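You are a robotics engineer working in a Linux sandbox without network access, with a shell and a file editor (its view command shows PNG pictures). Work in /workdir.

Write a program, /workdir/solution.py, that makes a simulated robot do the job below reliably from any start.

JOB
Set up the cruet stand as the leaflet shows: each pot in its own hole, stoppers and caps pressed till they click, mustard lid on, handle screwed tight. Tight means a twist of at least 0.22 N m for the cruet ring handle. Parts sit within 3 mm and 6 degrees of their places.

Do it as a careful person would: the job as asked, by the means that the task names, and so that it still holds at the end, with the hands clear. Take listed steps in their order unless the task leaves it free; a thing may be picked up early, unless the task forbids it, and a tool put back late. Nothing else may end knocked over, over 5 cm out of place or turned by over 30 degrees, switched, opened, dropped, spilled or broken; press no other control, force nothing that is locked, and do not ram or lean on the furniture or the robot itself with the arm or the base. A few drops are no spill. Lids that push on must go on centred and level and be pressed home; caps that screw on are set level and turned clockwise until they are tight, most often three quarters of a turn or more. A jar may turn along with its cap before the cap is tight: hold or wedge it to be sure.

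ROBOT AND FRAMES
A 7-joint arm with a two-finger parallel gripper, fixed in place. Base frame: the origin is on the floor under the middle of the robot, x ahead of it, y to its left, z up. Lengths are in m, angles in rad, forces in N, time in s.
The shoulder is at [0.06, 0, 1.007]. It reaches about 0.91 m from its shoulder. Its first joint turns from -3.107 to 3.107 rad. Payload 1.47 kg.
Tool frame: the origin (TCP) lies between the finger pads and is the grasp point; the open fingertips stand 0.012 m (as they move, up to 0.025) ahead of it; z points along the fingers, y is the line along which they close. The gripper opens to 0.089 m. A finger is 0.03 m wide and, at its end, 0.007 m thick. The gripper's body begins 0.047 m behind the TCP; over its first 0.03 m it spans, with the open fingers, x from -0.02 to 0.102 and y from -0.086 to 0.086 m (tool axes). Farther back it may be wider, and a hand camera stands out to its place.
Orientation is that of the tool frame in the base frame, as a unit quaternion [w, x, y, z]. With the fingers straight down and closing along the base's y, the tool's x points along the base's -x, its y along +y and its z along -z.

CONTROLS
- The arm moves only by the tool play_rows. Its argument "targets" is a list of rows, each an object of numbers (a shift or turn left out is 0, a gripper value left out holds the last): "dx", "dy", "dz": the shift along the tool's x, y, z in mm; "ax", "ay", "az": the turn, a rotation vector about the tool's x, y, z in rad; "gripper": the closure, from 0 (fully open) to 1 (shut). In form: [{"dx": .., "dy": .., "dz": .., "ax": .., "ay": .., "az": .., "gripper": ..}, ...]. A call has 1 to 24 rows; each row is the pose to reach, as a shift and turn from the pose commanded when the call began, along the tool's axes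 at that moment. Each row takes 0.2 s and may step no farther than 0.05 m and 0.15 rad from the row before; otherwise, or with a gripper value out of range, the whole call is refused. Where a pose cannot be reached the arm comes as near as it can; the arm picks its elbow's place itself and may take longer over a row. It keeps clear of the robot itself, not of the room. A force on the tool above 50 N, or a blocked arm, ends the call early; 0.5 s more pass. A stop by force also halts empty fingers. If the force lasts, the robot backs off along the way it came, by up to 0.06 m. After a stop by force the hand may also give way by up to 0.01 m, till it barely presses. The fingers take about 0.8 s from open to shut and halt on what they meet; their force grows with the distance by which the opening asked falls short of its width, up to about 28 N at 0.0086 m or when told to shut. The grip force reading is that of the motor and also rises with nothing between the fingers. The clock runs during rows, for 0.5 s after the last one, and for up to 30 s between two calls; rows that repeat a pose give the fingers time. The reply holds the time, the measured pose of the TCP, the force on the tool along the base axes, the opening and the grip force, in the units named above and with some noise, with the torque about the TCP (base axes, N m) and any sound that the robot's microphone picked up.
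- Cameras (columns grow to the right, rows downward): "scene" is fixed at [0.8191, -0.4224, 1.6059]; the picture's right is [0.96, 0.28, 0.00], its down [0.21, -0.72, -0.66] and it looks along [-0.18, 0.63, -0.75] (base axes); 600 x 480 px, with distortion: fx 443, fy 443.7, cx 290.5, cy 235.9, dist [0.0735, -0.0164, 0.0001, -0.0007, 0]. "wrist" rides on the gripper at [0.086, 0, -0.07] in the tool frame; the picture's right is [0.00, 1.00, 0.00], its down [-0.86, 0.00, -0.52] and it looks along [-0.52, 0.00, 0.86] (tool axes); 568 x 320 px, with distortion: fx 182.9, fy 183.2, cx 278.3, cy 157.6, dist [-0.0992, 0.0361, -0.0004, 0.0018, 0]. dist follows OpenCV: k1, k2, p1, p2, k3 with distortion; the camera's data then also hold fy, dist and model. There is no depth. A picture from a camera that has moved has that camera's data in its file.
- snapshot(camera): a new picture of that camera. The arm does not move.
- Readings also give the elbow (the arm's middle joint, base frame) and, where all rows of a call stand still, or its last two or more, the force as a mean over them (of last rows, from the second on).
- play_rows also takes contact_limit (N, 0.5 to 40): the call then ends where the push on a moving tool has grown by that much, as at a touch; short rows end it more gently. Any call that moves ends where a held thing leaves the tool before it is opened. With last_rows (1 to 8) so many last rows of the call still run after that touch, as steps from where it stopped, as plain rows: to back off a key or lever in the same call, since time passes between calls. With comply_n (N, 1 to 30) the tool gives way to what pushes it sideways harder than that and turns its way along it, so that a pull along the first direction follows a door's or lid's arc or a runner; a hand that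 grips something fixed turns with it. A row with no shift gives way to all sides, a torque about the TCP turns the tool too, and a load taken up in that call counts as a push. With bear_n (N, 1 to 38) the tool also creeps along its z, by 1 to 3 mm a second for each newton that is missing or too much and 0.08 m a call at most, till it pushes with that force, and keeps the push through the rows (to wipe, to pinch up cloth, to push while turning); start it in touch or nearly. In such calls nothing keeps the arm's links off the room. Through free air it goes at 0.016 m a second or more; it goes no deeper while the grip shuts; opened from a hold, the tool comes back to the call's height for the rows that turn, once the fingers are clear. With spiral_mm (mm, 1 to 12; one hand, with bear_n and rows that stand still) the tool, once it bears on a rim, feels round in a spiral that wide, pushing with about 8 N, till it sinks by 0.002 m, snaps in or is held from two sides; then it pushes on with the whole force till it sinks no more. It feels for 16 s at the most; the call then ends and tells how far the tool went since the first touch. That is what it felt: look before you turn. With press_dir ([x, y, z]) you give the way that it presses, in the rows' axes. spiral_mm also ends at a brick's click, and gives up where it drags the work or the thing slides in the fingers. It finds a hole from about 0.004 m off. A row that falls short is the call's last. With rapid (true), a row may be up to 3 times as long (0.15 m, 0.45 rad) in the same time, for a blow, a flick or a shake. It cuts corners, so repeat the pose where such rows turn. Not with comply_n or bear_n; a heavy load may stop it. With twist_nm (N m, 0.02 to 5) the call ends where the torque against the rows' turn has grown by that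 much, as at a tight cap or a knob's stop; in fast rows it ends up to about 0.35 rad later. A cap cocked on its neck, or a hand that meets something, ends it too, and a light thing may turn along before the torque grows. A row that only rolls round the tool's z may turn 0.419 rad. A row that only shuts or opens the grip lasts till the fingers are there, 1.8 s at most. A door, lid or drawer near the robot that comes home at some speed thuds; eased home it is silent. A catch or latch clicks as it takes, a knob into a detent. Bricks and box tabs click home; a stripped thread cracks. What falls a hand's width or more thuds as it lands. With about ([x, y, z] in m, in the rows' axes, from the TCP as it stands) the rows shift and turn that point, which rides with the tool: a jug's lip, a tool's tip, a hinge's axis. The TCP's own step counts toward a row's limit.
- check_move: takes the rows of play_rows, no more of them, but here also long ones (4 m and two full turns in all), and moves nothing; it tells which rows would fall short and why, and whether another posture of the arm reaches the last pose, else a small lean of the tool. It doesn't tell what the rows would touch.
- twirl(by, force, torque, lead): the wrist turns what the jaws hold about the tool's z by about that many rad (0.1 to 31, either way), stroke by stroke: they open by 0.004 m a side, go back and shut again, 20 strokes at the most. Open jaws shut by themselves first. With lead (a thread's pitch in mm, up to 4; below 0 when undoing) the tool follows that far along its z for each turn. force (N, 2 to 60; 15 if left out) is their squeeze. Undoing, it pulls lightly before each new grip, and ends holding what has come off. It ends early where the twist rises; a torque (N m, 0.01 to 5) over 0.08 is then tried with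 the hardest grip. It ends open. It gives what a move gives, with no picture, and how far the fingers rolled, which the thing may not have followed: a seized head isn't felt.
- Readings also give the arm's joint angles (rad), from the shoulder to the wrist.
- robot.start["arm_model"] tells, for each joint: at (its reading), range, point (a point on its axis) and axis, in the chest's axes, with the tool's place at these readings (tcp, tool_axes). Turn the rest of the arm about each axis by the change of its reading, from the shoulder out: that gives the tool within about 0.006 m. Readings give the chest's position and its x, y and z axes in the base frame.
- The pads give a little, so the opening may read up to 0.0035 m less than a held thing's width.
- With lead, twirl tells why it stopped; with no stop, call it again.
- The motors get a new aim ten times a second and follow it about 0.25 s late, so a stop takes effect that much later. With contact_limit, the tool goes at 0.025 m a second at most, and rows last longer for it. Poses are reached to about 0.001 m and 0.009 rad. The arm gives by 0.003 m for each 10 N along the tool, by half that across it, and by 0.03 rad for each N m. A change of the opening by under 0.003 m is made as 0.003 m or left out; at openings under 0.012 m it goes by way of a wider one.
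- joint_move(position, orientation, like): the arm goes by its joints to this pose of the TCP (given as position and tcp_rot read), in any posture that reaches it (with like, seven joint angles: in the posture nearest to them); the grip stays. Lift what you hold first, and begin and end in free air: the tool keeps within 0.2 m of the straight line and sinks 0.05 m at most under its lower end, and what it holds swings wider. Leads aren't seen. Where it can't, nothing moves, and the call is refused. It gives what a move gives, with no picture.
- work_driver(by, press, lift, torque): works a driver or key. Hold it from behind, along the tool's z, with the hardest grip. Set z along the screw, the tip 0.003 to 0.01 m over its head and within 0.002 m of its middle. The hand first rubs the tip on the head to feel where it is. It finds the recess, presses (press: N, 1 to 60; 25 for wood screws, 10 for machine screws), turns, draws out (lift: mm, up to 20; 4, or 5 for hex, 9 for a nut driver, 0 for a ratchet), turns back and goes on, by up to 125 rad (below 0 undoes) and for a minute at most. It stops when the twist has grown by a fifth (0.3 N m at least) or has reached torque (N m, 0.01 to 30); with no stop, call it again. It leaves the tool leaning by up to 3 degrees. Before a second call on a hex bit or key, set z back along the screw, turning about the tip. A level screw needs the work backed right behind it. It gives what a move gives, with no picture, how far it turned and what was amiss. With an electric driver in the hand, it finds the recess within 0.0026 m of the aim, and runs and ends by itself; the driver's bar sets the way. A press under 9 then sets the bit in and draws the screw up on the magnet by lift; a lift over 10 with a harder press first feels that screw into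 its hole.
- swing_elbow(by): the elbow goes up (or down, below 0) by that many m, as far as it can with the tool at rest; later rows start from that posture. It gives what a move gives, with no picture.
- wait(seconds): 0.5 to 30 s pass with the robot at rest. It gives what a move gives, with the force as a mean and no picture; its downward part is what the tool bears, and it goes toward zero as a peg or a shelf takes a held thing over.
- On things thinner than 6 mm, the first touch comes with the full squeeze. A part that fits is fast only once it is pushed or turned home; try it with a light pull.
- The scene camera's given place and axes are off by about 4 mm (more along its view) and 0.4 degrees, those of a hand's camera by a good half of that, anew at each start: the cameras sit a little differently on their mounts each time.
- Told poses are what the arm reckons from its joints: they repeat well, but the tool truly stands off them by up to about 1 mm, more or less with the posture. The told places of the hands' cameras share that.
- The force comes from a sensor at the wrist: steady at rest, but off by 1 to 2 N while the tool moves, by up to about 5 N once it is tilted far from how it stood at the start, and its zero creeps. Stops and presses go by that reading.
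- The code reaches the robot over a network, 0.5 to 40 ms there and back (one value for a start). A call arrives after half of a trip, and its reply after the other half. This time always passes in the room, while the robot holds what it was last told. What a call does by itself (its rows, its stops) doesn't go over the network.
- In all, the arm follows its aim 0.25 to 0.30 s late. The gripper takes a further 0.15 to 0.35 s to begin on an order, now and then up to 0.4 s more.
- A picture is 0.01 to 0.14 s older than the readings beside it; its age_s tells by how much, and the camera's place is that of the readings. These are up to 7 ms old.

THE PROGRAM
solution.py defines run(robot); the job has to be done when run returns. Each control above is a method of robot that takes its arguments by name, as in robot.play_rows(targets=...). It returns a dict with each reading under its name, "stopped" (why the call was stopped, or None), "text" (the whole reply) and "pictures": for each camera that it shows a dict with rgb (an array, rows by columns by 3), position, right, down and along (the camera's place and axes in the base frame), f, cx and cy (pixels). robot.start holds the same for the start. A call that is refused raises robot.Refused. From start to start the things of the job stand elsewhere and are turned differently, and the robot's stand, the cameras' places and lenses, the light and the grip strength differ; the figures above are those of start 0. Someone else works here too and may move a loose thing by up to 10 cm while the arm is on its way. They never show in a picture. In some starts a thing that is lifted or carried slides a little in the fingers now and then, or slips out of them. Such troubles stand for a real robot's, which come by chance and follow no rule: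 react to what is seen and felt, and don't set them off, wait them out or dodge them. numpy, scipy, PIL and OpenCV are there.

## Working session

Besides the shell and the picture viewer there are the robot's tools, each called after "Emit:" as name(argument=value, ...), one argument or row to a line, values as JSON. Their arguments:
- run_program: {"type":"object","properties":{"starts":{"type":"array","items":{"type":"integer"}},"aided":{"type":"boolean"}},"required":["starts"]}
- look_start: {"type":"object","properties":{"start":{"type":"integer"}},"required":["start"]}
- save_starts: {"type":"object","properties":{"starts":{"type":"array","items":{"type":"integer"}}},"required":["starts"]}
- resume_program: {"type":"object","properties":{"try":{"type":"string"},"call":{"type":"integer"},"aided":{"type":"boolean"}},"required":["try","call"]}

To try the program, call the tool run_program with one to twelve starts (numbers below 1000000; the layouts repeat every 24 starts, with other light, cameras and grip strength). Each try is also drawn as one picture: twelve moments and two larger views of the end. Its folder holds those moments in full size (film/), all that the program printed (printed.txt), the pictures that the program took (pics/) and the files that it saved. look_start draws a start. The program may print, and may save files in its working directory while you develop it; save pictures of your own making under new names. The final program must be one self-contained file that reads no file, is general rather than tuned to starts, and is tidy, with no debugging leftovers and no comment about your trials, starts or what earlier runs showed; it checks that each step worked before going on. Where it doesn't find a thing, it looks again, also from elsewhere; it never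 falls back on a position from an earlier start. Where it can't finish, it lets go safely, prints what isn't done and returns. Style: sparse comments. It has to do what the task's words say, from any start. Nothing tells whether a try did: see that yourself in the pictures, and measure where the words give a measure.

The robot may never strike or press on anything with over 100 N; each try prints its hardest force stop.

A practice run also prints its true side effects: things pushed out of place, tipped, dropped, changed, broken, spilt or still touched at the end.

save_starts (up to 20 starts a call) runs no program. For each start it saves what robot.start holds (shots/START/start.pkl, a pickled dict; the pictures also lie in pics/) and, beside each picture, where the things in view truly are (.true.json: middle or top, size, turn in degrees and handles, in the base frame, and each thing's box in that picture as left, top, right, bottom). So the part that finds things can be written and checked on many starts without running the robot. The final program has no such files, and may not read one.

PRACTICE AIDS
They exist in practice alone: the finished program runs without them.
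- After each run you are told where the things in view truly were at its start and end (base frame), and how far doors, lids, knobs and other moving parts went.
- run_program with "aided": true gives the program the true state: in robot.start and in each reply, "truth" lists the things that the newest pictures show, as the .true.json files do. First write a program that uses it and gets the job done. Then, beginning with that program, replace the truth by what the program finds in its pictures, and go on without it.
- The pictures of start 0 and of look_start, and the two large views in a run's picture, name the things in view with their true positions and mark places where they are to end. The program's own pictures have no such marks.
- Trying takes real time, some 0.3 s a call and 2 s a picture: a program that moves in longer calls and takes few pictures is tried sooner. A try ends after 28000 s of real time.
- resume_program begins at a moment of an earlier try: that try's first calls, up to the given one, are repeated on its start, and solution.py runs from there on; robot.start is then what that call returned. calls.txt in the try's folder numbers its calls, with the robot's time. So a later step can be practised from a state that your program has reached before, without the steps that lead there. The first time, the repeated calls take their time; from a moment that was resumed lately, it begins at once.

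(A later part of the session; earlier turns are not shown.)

```bash
cd /workdir/dev; cat p3_arm.py p4_view.py
```

```text
from p2_shapes import *  # DEV


# ---------------------------------------------------------------- the arm

class Chain:
    """The arm's kinematics, for many postures at once."""

    def __init__(self, start):
        model, chest = start['arm_model'], np.array(start['chest position'])
        self.zero = np.array(model['at'])
        self.low, self.high = np.array(model['range']).T + [[0.12], [-0.12]]
        self.low[3] = 0.62  # short of a straight elbow
        self.points, self.axes = np.array(model['point']) + chest, unit(np.array(model['axis']))
        self.tool = frame(np.array(model['tool_axes']).T, np.array(model['tcp']) + chest)
        self.cross, self.shoulder = np.cross(np.eye(3), self.axes[:, None]), self.points[1]

    def forward(self, q):
        R, t = np.eye(3), np.zeros((len(q), 3))
        points, axes = np.empty((2, len(q), 7, 3))
        for i, K in enumerate(self.cross):
            points[:, i], axes[:, i] = R @ self.points[i] + t, R @ self.axes[i]
            turn = (q[:, i] - self.zero[i])[:, None, None]
            R = R @ (np.eye(3) + np.sin(turn) * K + (1 - np.cos(turn)) * (K @ K))
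            t = points[:, i] - R @ self.points[i]
        return frame(R, t) @ self.tool, points, axes

    def inverse(self, T, q, rounds=12, settle=0.0):
        """Postures near q for the tool poses T, and which are reached; settle draws the elbow upright."""
        q = np.array(np.broadcast_to(q, (len(T), 7)))
        for k in range(rounds):
            now, points, axes = self.forward(q)
            error = np.hstack([T[:, :3, 3] - now[:, :3, 3], 0.3 * rotvec((T @ inv(now))[:, :3, :3])])
            J = np.concatenate([np.cross(axes, now[:, None, :3, 3] - points), 0.3 * axes], 2)
            Jt = J.transpose(0, 2, 1)
            wish = -settle * (k < rounds - 4) * q * [0, 0, 1, 0, 0.15, 0, 0]
            rest = error[..., None] - Jt @ wish[..., None]
            step = wish + (J @ np.linalg.solve(Jt @ J + 2e-4 * np.eye(6), rest))[..., 0]
            q += step / np.maximum(1, np.abs(step).max(1, keepdims=True) / 0.6)
            q[:, :6] = np.clip(q[:, :6], self.low[:6], self.high[:6])
        if settle:
            q[:, 6] = (q[:, 6] + np.pi) % (2 * np.pi) - np.pi
        return q, (norm(error) < 0.7 * MM) & (np.abs(q[:, 6]) < self.high[6])

    def postures(self, T):
        bearing = heading(T[:, :3, 3] - 0.25 * T[:, :3, 2] - self.shoulder)
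        q = np.tile([0, 0.3, 0, 1.7, 0, 1.1, 0], (len(T), 1))
        q[:, 0] = bearing
        x = (inv(self.forward(q)[0]) @ T)[:, :3, :3]
        q[:, 6] = np.arctan2(x[:, 1, 0] - x[:, 0, 1], x[:, 0, 0] + x[:, 1, 1])
        return self.inverse(T, q, 20, 0.4)

    def balls(self, q):
        """The wrist and the forearm as balls, and the tool's pose."""
        T, points, axes = self.forward(q)
        wrist, forearm = points[:, 5:6], axes[:, 4:5]
        back = forearm * np.sign(((points[:, 3:4] - wrist) * forearm).sum(-1, keepdims=True))
        p = np.concatenate([wrist + axes[:, 5:6] * np.array([[-0.04], [0.04]]),
                            wrist + back * np.arange(0.05, 0.36, 0.05)[:, None]], 1)
        return as_balls(p, 0.062), T


class Slipped(Trouble):
    """The held part has left the fingers."""


class Refused(Trouble):
    """The robot did not take a call."""


class Arm:
    """Moves the robot, clear of the things that are known."""

    def __init__(self, robot, things):
        self.robot, self.things, self.chain = robot, things, Chain(robot.start)
        self.held, self.hold, self.floor, self.squeezing = None, None, TABLE, False
        self.take(robot.start)

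    def take(self, reply):
        w, x, y, z = reply['tcp_rot']
        self.T = frame(Rotation.from_quat([x, y, z, w]).as_matrix(), reply['position'])
        self.q, self.width = np.array(reply['joint angles']), reply['gripper_width']
        self.force = np.array(reply.get('mean force', reply['ft_force']))
        if self.held:
            self.held.T = self.T @ self.hold

    def call(self, name, **args):
        try:
            reply = getattr(self.robot, name)(**args)
        except self.robot.Refused as why:
            log('   REFUSED', name, why)  # DEV
            raise Refused(f'{name} was refused: {why}') from None
        self.take(reply)
        log_reply(name, args, reply)  # DEV
        if self.held and 'left the tool' in (reply['stopped'] or ''):
            part, self.held = self.held, None
            part.T = shifted(part.T, UP * (TABLE + KINDS[part.kind].radius - part.middle[2]))
            raise Slipped(f'the {part.kind} slipped out')
        return reply

    def grip(self, width):
        self.squeezing = width == 0
        return self.call('play_rows', targets=[{'gripper': float(np.clip(1 - width / OPEN, 0, 1))}])

    def line(self, T, step=0.03, **options):
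        """A straight move; the reply tells whether it was stopped."""
        while True:
            D = inv(self.T) @ T
            way = np.r_[D[:3, 3] / MM, rotvec(D[:3, :3])]
            count = int(np.ceil(max(norm(D[:3, 3]) / step, norm(way[3:]) / 0.12, 1)))
            rows = [dict(zip(('dx', 'dy', 'dz', 'ax', 'ay', 'az'), (way * (i + 1) / count).tolist()))
                    for i in range(min(count, 24))]
            before = self.T
            reply = self.call('play_rows', targets=rows, **options)
            if count <= 24 or reply['stopped'] or norm((self.T - before)[:3, 3]) < step:
                return reply

    def reach(self, T, within=0.6 * MM, **options):
        """A straight move through free air that has to arrive."""
        for _ in range(3):
            stopped = self.line(T, **options)['stopped']
            off = inv(self.T) @ T
            miss = norm(off[:3, 3]) + 0.08 * norm(rotvec(off[:3, :3]))
            if stopped or miss < within:
                break
        if miss > within + 3 * MM:
            raise Trouble(f'the hand did not get there ({stopped or "out of reach"})')

    def nudge(self, by, **options):
        return self.line(shifted(self.T, by), **options)

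    def roll(self, angle, step, **options):
        count = min(int(np.ceil(abs(angle) / step)), 24)
        return self.call('play_rows', targets=[{'az': angle * (i + 1) / count} for i in range(count)], **options)

    def twist(self):
        return np.mean([self.call('wait', seconds=0.5)['moment'][2] for _ in range(3)])

    def sag(self):
        """The way in which to push so that the tool, as the arm gives, goes straight down."""
        return -UP - 0.25 * unit((self.T[:3, 3] - self.chain.shoulder) * [1, 1, 0])

    def push(self, force, zero, depth):
        """Presses down till something clicks, or the force or the depth is reached; tells whether it clicked."""
        lowest = self.T[2, 3] - depth
        for _ in range(14):
            load = self.force - zero
            if load[2] > force or self.T[2, 3] < lowest:
                break
            down = min(0.005, 0.001 + 0.0004 * (force - load[2]))
            reply = self.nudge(self.sag() * down + load * [1, 1, 0] * 0.15 * MM, step=0.002)
            if 'snap' in reply['text'] or 'click' in reply['text']:
                return True
            if reply['stopped']:
                break
        return False

    def ease(self, zero):
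        """Backs off till the tool barely presses."""
        for _ in range(4):
            load = self.force - zero
            if load[2] < 3:
                break
            self.nudge(-self.sag() * (load[2] - 1) * 0.5 * MM + load * [1, 1, 0] * 0.15 * MM, step=0.005)

    def body(self):
        """The hand and what it holds, as balls in the tool frame."""
        parts = [hand_balls(self.width)]
        if self.held:
            parts.append(as_balls(Thing(self.held.kind, self.hold).skin(300), 2 * MM))
        return np.vstack(parts)

    def gaps(self, q, body):
        """How clear the postures are, and where they put the tool."""
        links, T = self.chain.balls(q)
        others = [thing for thing in self.things if thing is not self.held]
        return clearance(np.concatenate([moved(T, body), links], 1), others, floor=self.floor), T[:, :3, 3]

    @staticmethod
    def between(a, b, step):
        count = int(np.ceil(max(np.abs(b - a)[:6].max(), abs(b - a)[6] / 4, 1e-6) / step))
        return a + np.linspace(0, 1, count + 1)[1:, None] * (b - a)

    def route(self, goal):
        """Postures that lead to the goal, straight or over raised stations; none if there is no way."""
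        body, ends = self.body(), np.array([self.q, goal])
        end_gaps, end_points = self.gaps(ends, body)

        def free(a, b, step=0.02):
            gaps, points = self.gaps(self.between(a, b, step), body)
            need = end_gaps - 2 * MM + 0.15 * norm(points[:, None] - end_points)
            return (gaps >= np.minimum(need.min(1), 0.025)).all()

        if free(self.q, goal):
            return [goal]
        stations = []
        for q, T in zip(ends, self.chain.forward(ends)[0]):
            up, back = grid([0, 0.03, 0.07, 0.12, 0.2, 0.3], [0, 0.04, 0.12, 0.25])
            inward = unit((self.chain.shoulder - T[:3, 3]) * [1, 1, 0])
            postures, reached = self.chain.inverse(shifted(T, np.outer(up, UP) + np.outer(back, inward)), q)
            stations.append([(cost, p) for cost, p, ok in zip(up + 1.5 * back, postures, reached) if ok and free(q, p)])
        for (_, a), (_, b) in sorted(itertools.product(*stations), key=lambda pair: pair[0][0] + pair[1][0]):
            if free(a, b, 0.15) and free(a, b):
                return [a, b, goal]
        return []

    def travel(self, T, goal=None):
        """Goes by the joints to a pose in free air."""
        if goal is None:
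            (goal,), (reached,) = self.chain.postures(T[None])
            if not reached:
                raise Trouble('a pose is out of reach')
        last, stations = self.q, self.route(goal)
        if not stations:
            raise Trouble('there is no free way')
        for station in stations:
            if np.abs(station - last).max() > 3e-3:
                for q in self.between(last, station, 0.9):
                    self.swing_to(q)
            last = station

    def swing_to(self, q):
        T = self.chain.forward(q[None])[0][0]
        x, y, z, w = Rotation.from_matrix(T[:3, :3]).as_quat().tolist()
        try:
            stopped = self.call('joint_move', position=T[:3, 3].tolist(), orientation=[w, x, y, z],
                                like=q.tolist())['stopped']
        except Refused:
            for T in self.chain.forward(self.between(self.q, q, 0.25))[0]:
                self.reach(T, 10 * MM)
            return
        if stopped:
            raise Trouble(f'the arm was stopped: {stopped}')
from p3_arm import *  # DEV


# ---------------------------------------------------------------- pictures

ROWS = 288  # below this row the wrist camera sees only the palm


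def fold(x):
    h, w, c = x.shape
    return x.reshape(h // 2, 2, w // 2, 2, c).transpose(0, 2, 1, 3, 4).reshape(h // 2, w // 2, 4 * c)


def unfold(x):
    h, w, c = x.shape
    return x.reshape(h, w, 2, 2, c // 4).transpose(0, 2, 1, 3, 4).reshape(2 * h, 2 * w, c // 4)


class Segmenter:
    """A small U-Net that gives, for each pixel, the share that each class covers."""

    def __init__(self, weights=None):
        if weights is None and 'WEIGHTS' not in globals():  # DEV
            weights = dev_weights()  # DEV
        if weights is None:
            stored = np.load(io.BytesIO(base64.b85decode(WEIGHTS)))
            weights = [(stored[f'w{i}'] * stored[f's{i}'], stored[f'b{i}']) for i in range(len(stored) // 3)]
        self.weights = weights

    def __call__(self, rgb):
        layers = iter(self.weights)

        def mix(x):
            w, b = next(layers)
            return x @ w + b

        def conv(x):
            (w, b), (rows, cols, _), padded = next(layers), x.shape, np.pad(x, ((1, 1), (1, 1), (0, 0)))
            return np.maximum(b + sum(padded[i:i + rows, j:j + cols] @ w[i, j] for i in range(3) for j in range(3)), 0)

        cols = rgb.shape[1]
        x = np.pad(rgb, ((0, 0), (0, -cols % 16), (0, 0)), 'edge').astype(np.float32)
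        x = conv(conv(fold(np.sqrt(x) / 3 - 3.3)))
        skips = []
        for _ in range(3):
            skips.append(x)
            x = mix(fold(x))
            x = x + conv(conv(x))
        while skips:
            x = unfold(mix(x)) + skips.pop()
            x = x + conv(x)
        x = unfold(mix(conv(x)))[:, :cols]
        shares = np.exp(x[..., :-1] - x[..., :-1].max(-1, keepdims=True))
        shares = np.dstack([shares[..., 1:] / shares.sum(-1, keepdims=True), 0.5 + 0.5 * np.tanh(x[..., -1] / 2)])
        return dict(zip(CLASSES, np.ascontiguousarray(np.moveaxis(np.round(255 * shares).astype(np.uint8), -1, 0))))


def camera_pose(picture):
    return frame(rot(rotvec(np.array([picture['right'], picture['down'], picture['along']]).T)), picture['position'])


class View:
    """A wrist picture, segmented, with the camera's place."""

    def __init__(self, picture, maps, tool, width, mount):
        self.told = camera_pose(picture)
        self.lens = np.array([[picture['f'], 0, picture['cx']], [0, picture['fy'], picture['cy']], [0, 0, 1]])
        self.dist, self.size = np.array(picture['dist'], float), (ROWS, picture['rgb'].shape[1])
        self.maps, self.tool, self.width, self.mount = maps, tool, width, mount
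        self.outlines, self.carried = {}, []

    @property
    def T(self):
        return self.told @ self.mount

    def project(self, points):
        """Pixels of the points, and which of them lie in the picture."""
        p = apply(inv(self.T), points)
        z = np.maximum(p[..., 2], 0.4 * norm(p))
        x, y = p[..., 0] / z, p[..., 1] / z
        (k1, k2, p1, p2, k3), r2 = self.dist, x * x + y * y
        scale = 1 + r2 * (k1 + r2 * (k2 + r2 * k3)) + 2 * (p1 * y + p2 * x)
        uv = np.stack([x * scale + p2 * r2, y * scale + p1 * r2], -1) * self.lens.diagonal()[:2] + self.lens[:2, 2]
        return uv, (z == p[..., 2]) & (uv >= 0).all(-1) & (uv <= np.array(self.size[::-1]) - 1).all(-1)

    def rays(self, uv):
        """Directions of the pixels in the camera's frame."""
        if not len(uv):
            return np.zeros((0, 3))
        xy = cv2.undistortPointsIter(uv[:, None].astype(float), self.lens, self.dist, None, None, (1, 20, 0))[:, 0]
        return unit(np.c_[xy, np.ones(len(xy))])

    @cached_property
    def open(self):
        """The pixels that the fingers leave free."""
        mask = np.ones(self.size, np.uint8)
        w, t = self.width / 2 / MM, tip_depth(self.width) / MM
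        slabs = (((15.5, w, w + 7.5, t + 0.5), (15.5, w, w + 7.5, t - 39)),
                 ((11, w + 6, w + 14, t - 7), (11, w + 4, w + 16, t - 38)),
                 ((14, w + 2, w + 19, t - 38), (14, w + 2, w + 23, t - 55)),
                 ((13, w + 6, w + 25, t - 48), (13, 30, max(w + 38, 62), -58)),
                 ((14, w + 2, w + 16, t - 44), (14, 8, 32, -55)))
        for slab, side in itertools.product(slabs, (-1, 1)):
            corners = [(s * x, side * y, z) for x, y0, y1, z in slab for s in (-1, 1) for y in (y0, y1)]
            uv = self.project(apply(self.tool, np.array(corners) * MM))[0]
            cv2.fillConvexPoly(mask, cv2.convexHull(np.round(uv).astype(np.int32)), 0)
        return cv2.erode(mask, np.ones((3, 3))).astype(bool)

    def share(self, name, uv, inside=True):
        """The class's share at the pixels, and which of them can be seen."""
        u, v = np.moveaxis(np.clip(np.round(uv).astype(int), 0, np.array(self.size[::-1]) - 1), -1, 0)
        return self.maps[name][v, u] / 255, inside & self.open[v, u]

    def outline(self, name):
        """Rays through the class's borders, to a fraction of a pixel, and how sharp the border is there."""
        if name not in self.outlines:
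            m = self.maps[name].astype(np.float32) / 255 - 0.5
            points, sharpness = [], []
            for step in ((0, 1), (1, 0)):
                a, b = m[:m.shape[0] - step[0], :m.shape[1] - step[1]], m[step[0]:, step[1]:]
                v, u = np.nonzero((a * b < 0) & self.open[step[0]:, step[1]:])
                a, b = a[v, u], b[v, u]
                points.append(np.c_[u, v] + (a / (a - b))[:, None] * step[::-1])
                sharpness.append(np.abs(a - b))
            self.outlines[name] = self.rays(np.vstack(points)), np.concatenate(sharpness)
        return self.outlines[name]
```

```bash
cd /workdir/dev; cat p5_fit.py
```

```text
from p4_view import *  # DEV


# ---------------------------------------------------------------- finding things in pictures

PIXEL = 1 / 183
FREE = np.array([0.03, 0.03, 0.03, 1.0, 1.0, 1.0])  # how far a pose may stray: x, y, z and the three turns
FLAT = np.array([0.03, 0.03, 1e-5, 1e-4, 1e-4, 1.0])
LEVEL = np.array([0.03, 0.03, 5e-4, 1e-4, 1e-4, 1.0])
FLIP = frame(rot([np.pi, 0, 0]))


def nearest(thing, origins, rays, limit=np.inf, rounds=3):
    """How far along each ray it passes closest to the thing, and how close."""
    half, rows = KINDS[thing.kind].bound, np.arange(len(rays))
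    t, limit = ((thing.middle - origins) * rays).sum(-1), np.reshape(limit, (-1, 1))
    for count in [int(9 + half / 0.004) if half < 0.15 else 25] + [7] * rounds:
        ts = np.clip(t[:, None] + np.linspace(-half, half, count), 0.02, limit)
        d = thing.distance(origins[..., None, :] + rays[:, None] * ts[..., None])
        k = d.argmin(1)
        t, half = ts[rows, k], 2 * half / (count - 1)
    return t, d[rows, k]


def on_marks(thing, origins, rays):
    """The same for the edges of the thing's marks, with the way out of the mark."""
    x, y, z, radius, facing = np.array(KINDS[thing.kind].marks).T
    towards = (rays @ thing.axis)[:, None]
    centres = apply(thing.T, np.c_[x, y, z] * MM) - origins[..., None, :]
    t = (centres @ thing.axis) / np.where(np.abs(towards) < 1e-3, 1e-3, towards)
    off = rays[:, None] * t[..., None] - centres
    d = np.where((towards * facing < -0.12) & (t > 0), norm(off) - radius * MM, 1.0)
    rows, k = np.arange(len(rays)), d.argmin(1)
    out = unit(off[rows, k])
    out = out - thing.axis * (out * rays).sum(-1, keepdims=True) / np.where(np.abs(towards) < 0.1, 1, towards)
    return np.maximum(t[rows, k], 0.02), d[rows, k] / norm(out), unit(out)


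def passes(thing, origin, rays, margin):
    to = thing.middle - origin
    return (rays @ to > 0) & (norm(np.cross(rays, to)) < KINDS[thing.kind].bound + margin) | (norm(to) < KINDS[thing.kind].bound)


def hidden(origin, rays, t, others):
    covered = np.zeros(len(rays), bool)
    for other in others:
        near = passes(other, origin, rays, 0.003) & ~covered
        if other.kind not in BOARDS and near.any():
            along, d = nearest(other, origin, rays[near], t[near] - 4 * MM, 1)
            covered[near] = d < 0.5 * MM + along * PIXEL
    return covered


class Edges:
    """The rays along a thing's outline and marks in some views, and the pose that it is expected near."""

    def __init__(self, thing, views, others, leeway=FREE, axes=np.eye(3), most=150):
        self.thing, self.views, self.leeway, self.axes, self.anchor = thing, views, leeway, axes, thing.T
        found = [np.zeros((0, 6))]
        for (i, view), mark in itertools.product(enumerate(views), range(1 + bool(KINDS[thing.kind].marks))):
            own, sharpness = view.outline('mark' if mark else thing.label)
            origin, rays = view.T[:3, 3], own @ view.T[:3, :3].T
            keep = np.flatnonzero(passes(thing, origin, rays, 0.008))
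            keep = keep[np.linspace(0, len(keep) - 1, min(len(keep), most)).astype(int)]
            if len(keep):
                t = (on_marks if mark else nearest)(thing, origin, rays[keep])[0]
                keep = keep[~hidden(origin, rays[keep], t, others + view.carried)]
                weight = np.minimum(sharpness[keep] / 0.5, 1) ** 2 * min(1, 30 / (len(keep) + 1))
                found.append(np.c_[own[keep], weight, np.tile([i, mark], (len(keep), 1))])
        found = np.vstack(found)
        self.own, self.weight, self.index, self.mark = found[:, :3], found[:, 3], found[:, 4].astype(int), found[:, 5] > 0

    def equations(self, scale):
        """Weighted misses in pixels, and how they change with the thing's pose and with the camera's mount."""
        cameras = np.array([view.T for view in self.views])[self.index]
        R, origins = cameras[:, :3, :3], cameras[:, :3, 3]
        rays = (R @ self.own[..., None])[..., 0]
        thing, mark = self.thing, self.mark
        t, d, out = np.zeros(len(rays)), np.zeros(len(rays)), np.zeros_like(rays)
        t[~mark], d[~mark] = nearest(thing, origins[~mark], rays[~mark])
        out[~mark] = slope(thing.distance, (origins + rays * t[:, None])[~mark])
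        if mark.any():
            t[mark], d[mark], out[mark] = on_marks(thing, origins[mark], rays[mark])
        out -= rays * (out * rays).sum(-1, keepdims=True)
        self.miss = d / (t * PIXEL)
        root = np.sqrt(self.weight) * (norm(out) > 0.25) / (1 + (self.miss / scale) ** 2) / 0.4
        out, arm = unit(out) * (root / (t * PIXEL))[:, None], rays * t[:, None]
        by_pose = -np.hstack([out @ self.axes, np.cross(origins + arm - thing.middle, out) @ self.axes])
        by_mount = np.hstack([(v[:, None] @ R)[:, 0] for v in (out, np.cross(arm, out))])
        return self.miss * root, by_pose, by_mount

    def strayed(self):
        anchor = Thing(self.thing.kind, self.anchor)
        return np.r_[(self.thing.middle - anchor.middle) @ self.axes, rotvec((self.thing.T @ inv(anchor.T))[:3, :3]) @ self.axes]

    def shift(self, step):
        middle, axis, turn = self.thing.middle, self.thing.axis, self.axes @ step[3:]
        R = rot(turn - axis * (axis @ turn) * (self.thing.kind in TURNED))
        self.thing.T = frame(R, middle + self.axes @ step[:3] - R @ middle) @ self.thing.T


def fit(edges, scales=(6, 4, 3, 2, 1.5, 1.2, 1.2), mount=None, slack=(0.004,) * 3 + (0.006,) * 3):
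    """Moves the things, and the camera's mount if given, till their outlines match."""
    prior = np.concatenate([e.leeway for e in edges] + [[1e-7] * 6 if mount is None else slack]) ** -2.0
    for scale in scales:
        off = np.zeros(6) if mount is None else np.r_[mount[:3, 3], rotvec(mount[:3, :3])]
        H, g = np.diag(prior), prior * np.concatenate([e.strayed() for e in edges] + [off])
        for i, e in enumerate(edges):
            miss, by_pose, by_mount = e.equations(scale)
            J, own = np.hstack([by_pose, by_mount]), np.r_[6 * i:6 * i + 6, -6:0]
            H[np.ix_(own, own)] += J.T @ J
            g[own] += J.T @ miss
        damping = np.tile([0.004] * 3 + [0.12] * 3, len(edges) + 1) ** -2.0
        step = -np.linalg.solve(H + np.diag(damping), g).reshape(-1, 6)
        for e, own in zip(edges, step):
            e.shift(own * (1.3 if scale > 1.5 else 1))
        if mount is not None:
            mount[:] = mount @ frame(rot(step[-1, 3:]), step[-1, :3])


class Patch:
    """Pixels round a thing in some views, to tell how well a pose explains them."""

    def __init__(self, thing, views, others, across=30):
        self.parts, bound = [], KINDS[thing.kind].bound
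        shell = thing.middle + bound * unit(np.array(list(itertools.product((-1, 0, 1), repeat=3)), float))
        for view in views:
            uv = np.clip(view.project(shell)[0], 0, np.array(view.size[::-1]) - 1)
            low, high = uv.min(0), uv.max(0)
            step = max(1, np.sqrt(np.prod(high - low)) / across)
            uv = np.round(np.mgrid[low[0]:high[0]:step, low[1]:high[1]:step].reshape(2, -1).T)
            (share, free), marks = view.share(thing.label, uv), view.share('mark', uv)[0]
            origin, rays = view.T[:3, 3], view.rays(uv) @ view.T[:3, :3].T
            free &= passes(thing, origin, rays, 0)
            if free.any():
                t = nearest(thing, origin, rays[free], rounds=1)[0]
                free[free] = (share[free] > 0.5) | ~hidden(origin, rays[free], t, others + view.carried)
            self.parts.append((origin, rays[free], share[free], (marks * share)[free]))

    def overlaps(self, thing):
        """For each view the area that model and picture share, and the area that either covers."""
        sums = np.zeros((len(self.parts), 2))
        for total, (origin, rays, share, marks) in zip(sums, self.parts):
            if len(rays):
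                layers = [(nearest(thing, origin, rays, rounds=2), share, 1)]
                if KINDS[thing.kind].marks:
                    layers.append((on_marks(thing, origin, rays), marks, 1.5))
                for (t, d, *_), seen, weight in layers:
                    model = np.clip(0.5 - d / (t * PIXEL), 0, 1)
                    total += weight * np.array([np.minimum(model, seen).sum(), np.maximum(model, seen).sum()])
        return sums

    def agreement(self, thing):
        shared, either = self.overlaps(thing).sum(0)
        return shared / (either + 3)


class Votes:
    """A grid over the table that tells where the views agree on a class."""
    CELL = 0.01

    def __init__(self, views, centre, half, height):
        self.corner = np.r_[centre[:2] - half, TABLE + self.CELL / 2]
        counts = np.round(np.array([2 * half, 2 * half, height]) / self.CELL).astype(int)
        grid = self.corner + self.CELL * np.moveaxis(np.indices(counts), 0, -1)
        self.views, self.pixels = views, []
        for view in views:
            uv, inside = view.project(grid)
            u, v = np.moveaxis(np.round(uv * inside[..., None]).astype(np.int32), -1, 0)
            self.pixels.append((v * view.size[1] + u, inside & view.open[v, u]))

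    def of(self, label):
        total, count, best = 0, 0, 0
        for view, (pixel, free) in zip(self.views, self.pixels):
            share = view.maps[label].ravel()[pixel] * free / np.float32(255)
            total, count, best = total + share, count + free, np.maximum(best, share)
        return (total - best) / np.maximum(count - 1, 1).astype(np.float32) * (count > 1)

    def spots(self, kind, most, lift=0.0):
        """Likely poses: big things level and that far above the table, parts upright at any height."""
        size, votes = KINDS[kind], self.of(Thing(kind, None).label)
        if size.bound < 0.1:
            score, yaws = ndimage.gaussian_filter(votes, size.bound / 2.2 / self.CELL, mode='constant'), None
        else:
            skin = Thing(kind, frame(p=UP * lift)).skin(260)
            padded, (nx, ny, nz) = np.pad(np.moveaxis(votes, 2, 0), ((0, 0), (25, 25), (25, 25))), votes.shape
            yaws = np.arange(0, 360, 7.5) * DEG
            cells = np.round(apply(turn_z(yaws), skin) / self.CELL + [25, 25, -0.45]).astype(int)
            score = np.dstack([sum(padded[min(k, nz - 1), i:i + nx, j:j + ny] for i, j, k in c) for c in cells]) / len(skin)
        found = []
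        while len(found) < most and score.max() > 0.04:
            i, j, k = np.unravel_index(score.argmax(), score.shape)
            p = self.corner + self.CELL * np.array([i, j, k])
            if yaws is None:
                found.append(frame(p=p - UP * size.height / 2))
            else:
                found.append(frame(rot(UP * yaws[k]), [p[0], p[1], TABLE + lift]))
            r = int(np.ceil(size.radius * (1.3 if yaws is None else 0.9) / self.CELL))
            score[max(i - r, 0):i + r + 1, max(j - r, 0):j + r + 1] = 0
        return found


def about_middle(kind, T, turns):
    centre = frame(p=UP * KINDS[kind].height / 2)
    return T @ centre @ turns @ inv(centre)


def guesses(kind, T):
    """Poses about the same middle from which to start fitting."""
    if KINDS[kind].bound > 0.1:
        return T @ turn_z(np.arange(0, 360, 30 if kind == 'leaflet' else 90) * DEG)
    lying = turn_z(np.arange(8) * 45 * DEG) @ frame(rot([90 * DEG, 0, 0]))
    ends = turn_z(np.arange(3) * 60 * DEG) if kind == 'handle' else np.array([np.eye(4), FLIP])
    upright = frame(p=Thing(kind, T).middle - UP * KINDS[kind].height / 2)
    return np.concatenate([[T], about_middle(kind, upright, np.concatenate([ends, lying]))])


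def leeway_of(kind):
    if kind == 'gallery':
        return np.array([0.03, 0.03, 0.01, 0.15, 0.15, 1.0])
    return FLAT if KINDS[kind].bound > 0.1 else FREE


def refine(thing, views, others, leeway=None, scales=(3, 2, 1.5, 1.2, 1.2), **options):
    fit([Edges(thing, views, others, leeway_of(thing.kind) if leeway is None else leeway, **options)], scales)
    return thing


def standing(thing, way, height):
    """The thing stood on one end, with that end at the height."""
    R = swing(thing.axis, way * UP) @ thing.T[:3, :3]
    return Thing(thing.kind, frame(R, [*thing.middle[:2], height + KINDS[thing.kind].height * (way < 0)]))


def unlikely(thing, others):
    """A penalty for reaching into the table or a board, or for hanging in the air."""
    points = thing.skin(120)
    ground = np.c_[points[:, :2], np.full(len(points), TABLE + 0.004)]
    for board in others:
        if board.kind in BOARDS:
            ground[board.distance(ground) < -0.0035, 2] = TABLE + 0.012
    sunk, afloat = (ground - points)[:, 2].max() - 0.008, clearance(as_balls(points), others) - 0.008
    return np.clip(max(sunk, afloat * (thing.kind != 'gallery')) / 0.06, 0, 0.3)


def identify(kind, T, views, others, seat=None):
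    """The pose near T that best explains the views, how well it does, and its lead over quite different poses."""
    tries = [Thing(kind, guess) for guess in guesses(kind, T)]
    patch = Patch(tries[0], views, others)
    edges = Edges(tries[0], views, others, leeway_of(kind), most=40)
    for thing in tries:
        edges.thing, edges.anchor = thing, thing.T
        fit([edges], (10, 6, 4, 3, 2, 2))
    tries = [refine(thing, views, others, most=80) for thing in sorted(tries, key=patch.agreement)[-3:]]
    best, small = max(tries, key=patch.agreement), KINDS[kind].bound < 0.1
    if small:
        tries.append(refine(Thing(kind, about_middle(kind, best.T, FLIP)), views, others, most=80))
        floor = floor_under(best.middle, others)
        stands = [(1, floor), (-1, floor)] + ([] if seat is None or norm(seat - best.middle) > 0.08 else [(1, seat[2])])
        tries += [refine(standing(best, way, height), views, others, LEVEL, most=80) for way, height in stands]
    patch = Patch(best, views, others, 45)
    scores = np.array([patch.agreement(thing) - unlikely(thing, others) + 0.02 * (i > 3) for i, thing in enumerate(tries)])
    best = tries[scores.argmax()]
    turn = np.array([angle_between(*(t.axis if small else t.T[:3, 0] for t in (thing, best))) for thing in tries])
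    rivals = scores[(turn > 50 * DEG) & ((turn < 130 * DEG) | (kind != 'sleeve'))]
    return best, scores.max(), scores.max() - rivals.max(initial=0)


def presence(view, thing, others):
    """How much of the thing the view should show, and how much of that it does show."""
    points, origin = thing.skin(60), view.T[:3, 3]
    share, free = view.share(thing.label, *view.project(points))
    if free.any():
        sight = points[free] - origin
        free[free] = ~hidden(origin, unit(sight), norm(sight), others + view.carried)
    return free.mean(), share[free].sum() / max(free.sum(), 1)
```

```bash
cd /workdir/dev; cat p6_eyes.py; cat devlog.py teach.py
```

```text
from p5_fit import *  # DEV


# ---------------------------------------------------------------- keeping track of the things

PARTS = ('sleeve', 'mustard', 'pepper', 'salt', 'lid', 'cap', 'cap', 'vinegar', 'oil', 'stopper', 'stopper', 'handle')
# Stations of a sweep over the table: bearing from the shoulder, reach, the camera's heading against the bearing, tilt.
SWEEP = ((85, 0.53, -90, -10), (55, 0.53, -90, -10), (25, 0.53, -90, -10), (-20, 0.53, 90, -10), (10, 0.53, 90, -10),
         (40, 0.53, 90, -10), (40, 0.5, -20, 15), (0, 0.5, 20, 15))


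class Eyes:
    """Keeps the things' poses up to date from the wrist camera."""

    def __init__(self, arm):
        self.arm, self.things, self.segment, self.mount = arm, arm.things, Segmenter(), np.eye(4)
        self.camera = inv(arm.T) @ camera_pose(arm.robot.start['pictures']['wrist'])

    def others(self, thing):
        return [other for other in self.things if other is not thing and other is not self.arm.held]

    def named(self, kind):
        return [thing for thing in self.things if thing.kind == kind]

    @property
    def stand(self):
        """The part of the stand that is best seen."""
        return next(thing for kind in ('gallery', 'foot') for thing in self.named(kind) if thing.placed)

    def look(self):
        picture, held = self.arm.robot.snapshot(camera='wrist')['pictures']['wrist'], self.arm.held
        tool = camera_pose(picture) @ inv(self.camera)
        view = View(picture, self.segment(picture['rgb'][:ROWS]), tool, self.arm.width, self.mount)
        if held:
            self.check_hold(view)
            view.carried = [Thing(held.kind, tool @ self.arm.hold)]
        log_view(self, picture, view)  # DEV
        return view

    def glance(self, point, distance, earlier=(), about=None):
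        """Looks at the point from a free place, and from another side than the earlier views did."""
        yaw, tilt, right, down, far = grid(np.arange(16) * 22.5 * DEG, np.array([-20, 0, 20, 40]) * DEG,
                                           [-0.45, 0, 0.45], [-0.3, -0.05], [1, 1.25, 1.6])
        R, ray = tool_rot(yaw, tilt), unit(np.c_[right, down, np.ones_like(far)])
        T = frame(R, point - (R @ apply(self.camera, ray * distance * far[:, None])[..., None])[..., 0])
        back = unit((T @ self.camera)[:, :3, 3] - point)
        cost = 2.5 * (far - 1) + 0.6 * np.abs(right) + 0.4 * np.abs(tilt) + np.abs(angle_between(back, UP) - 0.6)
        cost += 2 * hidden(point, back, distance * far, self.others(about))
        for view in earlier:
            cost += 4 * short_of(angle_between(back, view.T[:3, 3] - point), 50 * DEG) ** 2
            cost += 0.3 * R[:, :, 0] @ view.tool[:3, 0]
        q, reached = self.arm.chain.postures(T)
        cost += 0.35 * np.abs(q - self.arm.q)[:, :6].max(1) + 0.08 * np.abs(q - self.arm.q)[:, 6]
        cost[~reached | (self.arm.gaps(q, self.arm.body())[0] < 0.025)] = np.inf
        for i in np.argsort(cost)[:8]:
            if np.isfinite(cost[i]) and self.arm.route(q[i]):
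                self.arm.travel(T[i], q[i])
                return self.look()
        raise Trouble('there is no place to look from')

    def glances(self, point, distance, count, about=None):
        views = []
        for _ in range(count):
            views.append(self.glance(point, distance, views, about))
        return views

    def sweep(self, turn=0.0):
        views = []
        for bearing, reach, facing, tilt in SWEEP:
            bearing = (bearing + turn) * DEG
            place = self.arm.chain.shoulder * [1, 1, 0] + reach * level(bearing) + UP * (TABLE + 0.38)
            self.arm.travel(frame(tool_rot(bearing + facing * DEG, tilt * DEG), place))
            views.append(self.look())
        return views

    def survey(self):
        """Finds everything, and how the camera really sits on the hand."""
        self.arm.floor = TABLE + KINDS['leaflet'].height
        self.arm.nudge(UP * max(0.0, TABLE + 0.35 - self.arm.T[2, 3]))
        views = []
        for turn in (0, 12, -12):
            views += self.sweep(turn)
            found = self.take_stock(views)
            if {'foot', 'leaflet', 'gallery'} <= {thing.kind for thing in found}:
                break
        else:
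            raise Trouble('the foot, the gallery and the leaflet are not all to be found')
        self.things[:], self.arm.floor = found, TABLE
        log_things(self, 'survey')  # DEV
        foot = self.named('foot')[0]
        foot.placed = True
        close = self.examine(foot, 4)
        for scales in ((6, 4, 3, 2), (2, 1.5, 1.2, 1.2)):
            fit([Edges(foot, close, self.others(foot), FLAT)], scales, self.mount)
        log('mount', self.mount[:3, 3] / MM, rotvec(self.mount[:3, :3]) / MM)  # DEV
        for thing in self.things:
            if thing is not foot:
                refine(thing, views + close, self.others(thing), most=60)
        log_things(self, 'calibrated')  # DEV

    def take_stock(self, views):
        found, centre = [], self.arm.chain.shoulder + 0.48 * level(25 * DEG)
        low, high = Votes(views, centre, 0.6, 0.12), Votes(views, centre, 0.7, 0.27)
        for kind in ('foot', 'leaflet', 'gallery'):
            found += self.find(kind, high if kind == 'leaflet' else low, found)
        boards = [[identify(kind, T, views, found)[:2] for kind in BOARDS] for T in low.spots('rack', 2)]
        if len(boards) == 2:
            pairs = (boards[0][0], boards[1][1]), (boards[0][1], boards[1][0])
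            found += [board for board, _ in max(pairs, key=lambda pair: pair[0][1] + pair[1][1])]
        for kind in PARTS:
            found += self.find(kind, low, found)
        return found

    @staticmethod
    def find(kind, votes, others, lift=None, enough=0.25):
        """The best thing of that kind in the votes' views that is not among the others, in a list."""
        spots = votes.spots(kind, 2 + 2 * (kind in PARTS), 0.016 * (kind == 'gallery') if lift is None else lift)
        twins = [other.middle for other in others if other.kind == kind]
        found = [identify(kind, T, votes.views, others)[:2] for T in spots]
        log('  find', kind, [(np.round(t.middle, 3), round(a, 2)) for t, a in found])  # DEV
        found = [(thing, agreement) for thing, agreement in found if agreement > enough
                 and all(norm(thing.middle - twin) > 1.7 * KINDS[kind].radius for twin in twins)]
        return [max(found, key=lambda pair: pair[1])[0]] if found else []

    def search(self, kind, point, others, lift=None):
        """Looks for a thing round the point, then all over the table."""
        found = self.find(kind, Votes(self.glances(point, 0.3, 3), point, 0.25, 0.17), others, lift, 0.35)
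        for turn in (6, -15):
            centre = self.arm.chain.shoulder + 0.48 * level(25 * DEG)
            found = found or self.find(kind, Votes(self.sweep(turn), centre, 0.6, 0.17), others, lift)
        if not found:
            raise Trouble(f'the {kind} is nowhere to be seen')
        return found[0]

    def seek(self, thing):
        """Finds a thing again that is not where it was."""
        log('SEEK', thing.kind)  # DEV
        if thing is not self.stand:
            thing.T = self.search(thing.kind, thing.middle, self.others(thing)).T
            return
        loose = [other for other in self.others(thing) if not other.placed]
        T = self.search(thing.kind, thing.middle, loose, thing.T[2, 3] - TABLE).T
        turns = T @ turn_z(np.array([0, np.pi]))
        T = turns[(turns[:, :3, 0] @ thing.T[:3, 0]).argmax()] if thing.kind == 'gallery' else T
        self.move_stand(frame(rot(UP * heading(T[:3, 0])), [*T[:2, 3], thing.T[2, 3]]))

    def move_stand(self, T):
        change = T @ inv(self.stand.T)
        for thing in self.things:
            if thing.placed:
                thing.T = change @ thing.T

    def follow_stand(self, views):
        """Fits the stand anew; tells whether it is about where it was."""
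        stand, others = self.stand, self.others(self.stand)
        now = refine(Thing(stand.kind, stand.T), views, others, FLAT, (8, 5, 3, 2, 1.5, 1.2, 1.2))
        agreement = Patch(now, views[-1:], others).agreement(now)
        shift = norm(now.skin(20) - stand.skin(20)).max()
        log('  stand %s %.2f shift %.1f' % (stand.kind, agreement, shift / MM))  # DEV
        if agreement > 0.6:
            self.move_stand(now.T)
        return agreement > 0.6 and shift < 5 * MM

    def examine_stand(self, count=2):
        for _ in range(4):
            views = self.glances(self.stand.middle, 0.24, count, self.stand)
            if self.follow_stand(views):
                return views
            self.seek(self.stand)
        raise Trouble('the stand cannot be made out')

    def examine(self, thing, count=2, seat=None):
        """Fixes a thing's pose from close by, and gives the views; looks for it if it is not there."""
        views, big = [], KINDS[thing.kind].bound > 0.1
        for _ in range(count + 8):
            view = self.glance(thing.middle, 0.125 + KINDS[thing.kind].bound, views, thing)
            if presence(view, thing, self.others(thing))[1] < (0.6 if big else 0.2):
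                self.seek(thing)
                views = []
                continue
            views.append(view)
            if len(views) < 2:
                continue
            found, agreement, lead = identify(thing.kind, thing.T, views, self.others(thing), seat)
            shared, either = Patch(found, views, self.others(thing)).overlaps(found).T
            each, thing.T = shared / (either + 3), found.T
            log('  examine %s %.2f lead %.2f' % (thing.kind, agreement, lead), each.round(2), log_error(thing))  # DEV
            if each.min() < 0.6 * each.max() or agreement < 0.45:
                views = views[1:]
            elif len(views) >= count and (lead > 0.04 or len(views) >= 4):
                return views
        raise Trouble(f'the {thing.kind} cannot be made out')

    def notice(self, views, subject):
        """Updates the neighbours from the views; tells whether all of them are still there."""
        gone = []
        for thing in self.others(subject):
            if thing.label in ('board', 'leaflet') or thing.placed and thing is not self.stand:
                continue
            near = [view for view in views if norm(thing.middle - view.T[:3, 3]) < 0.38]
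            seen = [(view, *presence(view, thing, self.others(thing))) for view in near]
            seen = [(view, share) for view, visible, share in seen if visible > (0.25 if thing.placed else 0.7)]
            if seen and max(share for _, share in seen) < (0.5 if thing.placed else 0.12):
                gone.append(thing)
            elif len(seen) > 1 and thing.kind in PARTS and norm(thing.middle - subject.middle) < 0.16:
                found, agreement, _ = identify(thing.kind, thing.T, [view for view, _ in seen], self.others(thing))
                if agreement > 0.5:
                    thing.T = found.T
        for thing in gone:
            self.seek(thing)
        return not gone

    def confirm(self, thing, views):
        """Looks once more before the fingers go round the thing."""
        view, others = self.look(), self.others(thing)
        if presence(view, thing, others)[0] < 0.4:
            return
        now = refine(Thing(thing.kind, thing.T), [view], others, LEVEL * [1, 1, 1, 1, 1, 0.01], (8, 5, 3, 2, 1.5))
        agreement = Patch(now, [view], others).agreement(now)
        log('  confirm %.2f shift %.1f' % (agreement, norm(now.middle - thing.middle) / MM))  # DEV
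        if norm(now.middle - thing.middle) > 3.5 * MM or agreement < 0.35:
            raise Trouble(f'the {thing.kind} is not where it was')
        refine(thing, views + [view], others, LEVEL if abs(thing.axis[2]) > 0.9999 else FREE)
        log('  confirmed', log_error(thing))  # DEV

    def check_hold(self, view):
        """Corrects the pose of the held part in the fingers."""
        arm, axes = self.arm, view.tool[:3, :3]
        T, flat = view.tool @ arm.hold, 0.3 if arm.held.kind != 'gallery' else 0.1
        firm = refine(Thing(arm.held.kind, T), [view], [], np.array([4e-4, 1e-4, 4e-4, 0.002, 0.01, 0.002]), axes=axes)
        slid = refine(Thing(arm.held.kind, T), [view], [], np.array([0.01, 1e-4, 0.01, 0.002, flat, 0.002]),
                      (10, 6, 4, 3, 2, 1.5, 1.2, 1.2), axes=axes)
        patch = Patch(firm, [view], [], 45)
        agreements = patch.agreement(firm), patch.agreement(slid)
        log_hold(self, view, firm, slid, agreements)  # DEV
        if max(agreements) > 0.45:
            arm.hold = inv(view.tool) @ (slid if agreements[1] > agreements[0] + 0.025 else firm).T
            arm.held.T = arm.T @ arm.hold
import os,sys,time,pickle,numpy as np
np.set_printoptions(precision=3,suppress=True,linewidth=220)
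_f=None
NAMES={'cruet stand foot':'foot','cruet spacer sleeve':'sleeve','cruet gallery plate':'gallery','stoneware oil cruet':'oil','stoneware vinegar cruet':'vinegar','china salt pot':'salt','china pepper pot':'pepper','stoneware mustard pot':'mustard','mustard pot lid':'lid','cruet stopper':'stopper','shaker cap':'cap','cruet ring handle':'handle','cruet gallery board':'rails','cruet pot board':'rack','cruet stand leaflet':'leaflet'}
class _D: truth=[]; seen={}; shots=[]; job=None; calls=0; bad=0
class Abort(BaseException): pass
LIMITS=[12,1900]
def log(*a):
    global _f
    if _f is None: _f=open('log.txt','a',buffering=1) if '/runs/' in os.getcwd() else sys.stdout
    print(*a,file=_f)
    if a and isinstance(a[0],str) and a[0] in('TROUBLE','SEEK'):
        _D.bad+=1
        if _D.bad>LIMITS[0]: raise Abort('too many troubles')
def log_reply(name,args,r):
    _D.calls+=1
    extra=[l[:110] for l in r['text'].split('\n') if not l.startswith(('clock','position','tcp_rot','ft_force','moment','gripper_w','grasp_f','joint','elbow','chest','mean'))]
    a={k:v for k,v in args.items() if k not in('targets','position','orientation','like','press_dir')}
    if 'targets' in args: a['n']=len(args['targets']); a['to']=[round(v,3 if k[0] in 'ag' else 1) for k,v in args['targets'][-1].items()]
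    if 'like' in args:
        d=np.abs(np.array(args['like'])-r['joint angles']).max()
        if d>0.1: a['offlike']=round(d,2)
    log('    .',_D.calls,r['clock'],name,a,r['position'],r['ft_force'],r['gripper_width'],*extra)
    if r['clock']>LIMITS[1]: raise Abort('too long')
def dev_weights():
    return pickle.load(open('/workdir/nets/current.pkl','rb'))
def dev_start(job):
    _D.job=job; robot=job.arm.robot
    class Tap:
        start=robot.start; Refused=robot.Refused
        def __getattr__(s,n): return getattr(robot,n)
        def snapshot(s,**k):
            r=robot.snapshot(**k); _D.truth=r.get('truth') or []; _D.calls+=1; new={}
            for t in _D.truth:
                if t['name'] in NAMES: new.setdefault(NAMES[t['name']],[]).append(t)
            for k,v in new.items(): _D.seen[k]=v if len(v)==2 or k not in('cap','stopper') else v+[t for t in _D.seen.get(k,[]) if np.abs(np.subtract(t['centre'],v[0]['centre'])).max()>.015][:1]
            return r
    job.arm.robot=Tap()
def log_view(eyes,picture,view):
    a=eyes.arm
    _D.shots.append(dict(picture,T=view.tool,q=a.q,width=a.width,truth=_D.truth,call=_D.calls,mount=eyes.mount.copy(),held=a.held and a.held.kind,hold=a.hold,things=[(t.kind,t.T,t.placed) for t in eyes.things if t is not a.held]))
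    log('    . %d picture #%d'%(_D.calls,len(_D.shots)-1))
    if len(_D.shots)%25==0: dev_save()
def dev_save():
    if '/runs/' in os.getcwd(): pickle.dump(_D.shots,open('shots.pkl','wb'))
def dev_end(job): dev_save(); log('END, cpu %.0f'%time.process_time())
def log_error(th):
    c=_D.seen.get(th.kind)
    if not c: return ''
    m=th.middle-(th.T[:3,1]*.001 if th.kind=='gallery' else 0)
    t=min(c,key=lambda t:np.abs(m-t['centre']).max()); tilt=np.degrees(np.arccos(np.clip(th.axis[2],-1,1)))
    s='ERR %s tilt %.0f/%d'%(np.round((m-t['centre'])*1e3,1),tilt,t['tilt'])
    if th.kind in('foot','gallery','rack','rails','leaflet'): s+=' yaw %.1f'%((np.degrees(np.arctan2(th.T[1,0],th.T[0,0]))-t['yaw']+180)%360-180)
    return s
def log_things(eyes,tag):
    if tag=='done': return
    for t in eyes.things: log('  ',tag,t.kind,t.middle,log_error(t))
def _lean(h): return np.degrees(np.arctan2(h[0,2],-h[2,2]))
def log_way(tag,w): log('  %s lean %.0f tilt %.0f hold %s opening %.0f away %s j7 %.1f'%(tag,_lean(w.hold),np.degrees(np.arccos(min(1,-w.T[2,2]))),w.hold[:3,3]*1e3,w.opening*1e3,w.away.round(1),w.q[6]))
def log_held(eyes): log('  hold',eyes.arm.hold[:3,3]*1e3,'lean %.1f'%_lean(eyes.arm.hold))
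def log_hold(eyes,view,firm,slid,ag):
    I=np.linalg.inv(view.tool); now=type(firm)(firm.kind,view.tool@eyes.arm.hold); d=lambda t:'%s %.1f'%(((t.middle-now.middle)@view.tool[:3,:3]*1e3).round(1),_lean(I@t.T)-_lean(eyes.arm.hold))
    log('  in hand firm %.2f'%ag[0],d(firm),'slid %.2f'%ag[1],d(slid),'prior',log_error(now))
# practice only: lets the truth stand in where the net has not learnt the view yet
from p8_job import *
import p8_job,devlog
from devlog import _D
from label import truth_thing
def true_of(th):
    c=_D.seen.get(th.kind)
    if not c: return None
    t=min(c,key=lambda t:np.abs(th.middle-t['centre']).max())
    if t['tilt']<8: t=dict(t,tilt=0)
    return truth_thing(th.kind,t)[0] if t['tilt']==0 or th.kind=='sleeve' and t['tilt']>172 else None
class TeachEyes(Eyes):
    rng=np.random.default_rng()
    def follow_stand(self,views):
        stand=self.stand; now=refine(Thing(stand.kind,stand.T),views,self.others(stand),FLAT,(8,5,3,2,1.5,1.2,1.2)); a=Patch(now,views[-1:],self.others(stand)).agreement(now)
        log('  stand %s %.2f'%(stand.kind,a),log_error(now)); t=true_of(stand)
        if t is None: return True
        t.T[2,3]=stand.T[2,3]
        if norm(now.skin(20)-t.skin(20)).max()>2.5*MM: now=t
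        shift=norm(now.skin(20)-stand.skin(20)).max(); self.move_stand(now.T); return shift<5*MM
    def examine(self,thing,count=2,seat=None):
        if seat is not None and norm(thing.T[:3,3]-seat)<.035:
            views=self.glances(thing.middle,.125+KINDS[thing.kind].bound,2,thing)
            self.glance(self.stand.middle+self.rng.normal(0,.02,3),self.rng.uniform(.2,.36),views,self.stand)
            found,a,lead=identify(thing.kind,thing.T,views,self.others(thing),seat); log('  seated %s %.2f lead %.2f'%(thing.kind,a,lead),log_error(found))
            t=true_of(thing)
            if t is not None and norm(t.middle-thing.middle)<.04:
                thing.T=t.T; log('  truly off seat',(t.T[:3,3]-seat)/MM,log_error(thing)); return views
        return super().examine(thing,count,seat)
    def notice(self,views,subject):
        for th in self.others(subject):
            c=_D.seen.get(th.kind)
            if c and th.kind in PARTS+('foot','gallery') and (not th.placed or th is self.stand) and min(norm(th.middle-t['centre']) for t in c)>.02:
                t=true_of(th); log('  truth moved',th.kind)
                if t is not None and th.placed: t.T[2,3]=th.T[2,3]; self.move_stand(t.T)
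                elif t is not None: th.T=t.T
        return True
    def confirm(self,thing,views):
        if views: return super().confirm(thing,views)
        self.look()
    def check_hold(self,view):
        hold=self.arm.hold; super().check_hold(view); self.arm.hold=hold; held=self.arm.held; now=Thing(held.kind,view.tool@hold)
        c=[t for t in _D.truth if NAMES.get(t['name'])==held.kind]
        if c and held.kind!='gallery':
            off=(min((np.array(t['centre'])-now.middle for t in c),key=norm)@view.tool[:3,:3])*[1,0,1]
            if 1.8*MM<norm(off)<.03: self.arm.hold=shifted(hold,off); log('  truth shifts the hold',off/MM)
        held.T=self.arm.T@self.arm.hold
def install():
    p8_job.Eyes=TeachEyes; old=p8_job.refine
    def refine_(host,views,others,leeway):
        now=old(Thing(host.kind,host.T),views,others,leeway); t=true_of(host)
        host.T=now.T if t is None or norm(now.middle-t.middle)<1.3*MM else frame(host.T[:3,:3],t.T[:3,3]); log('  host by net',log_error(now))
    p8_job.refine=refine_
```

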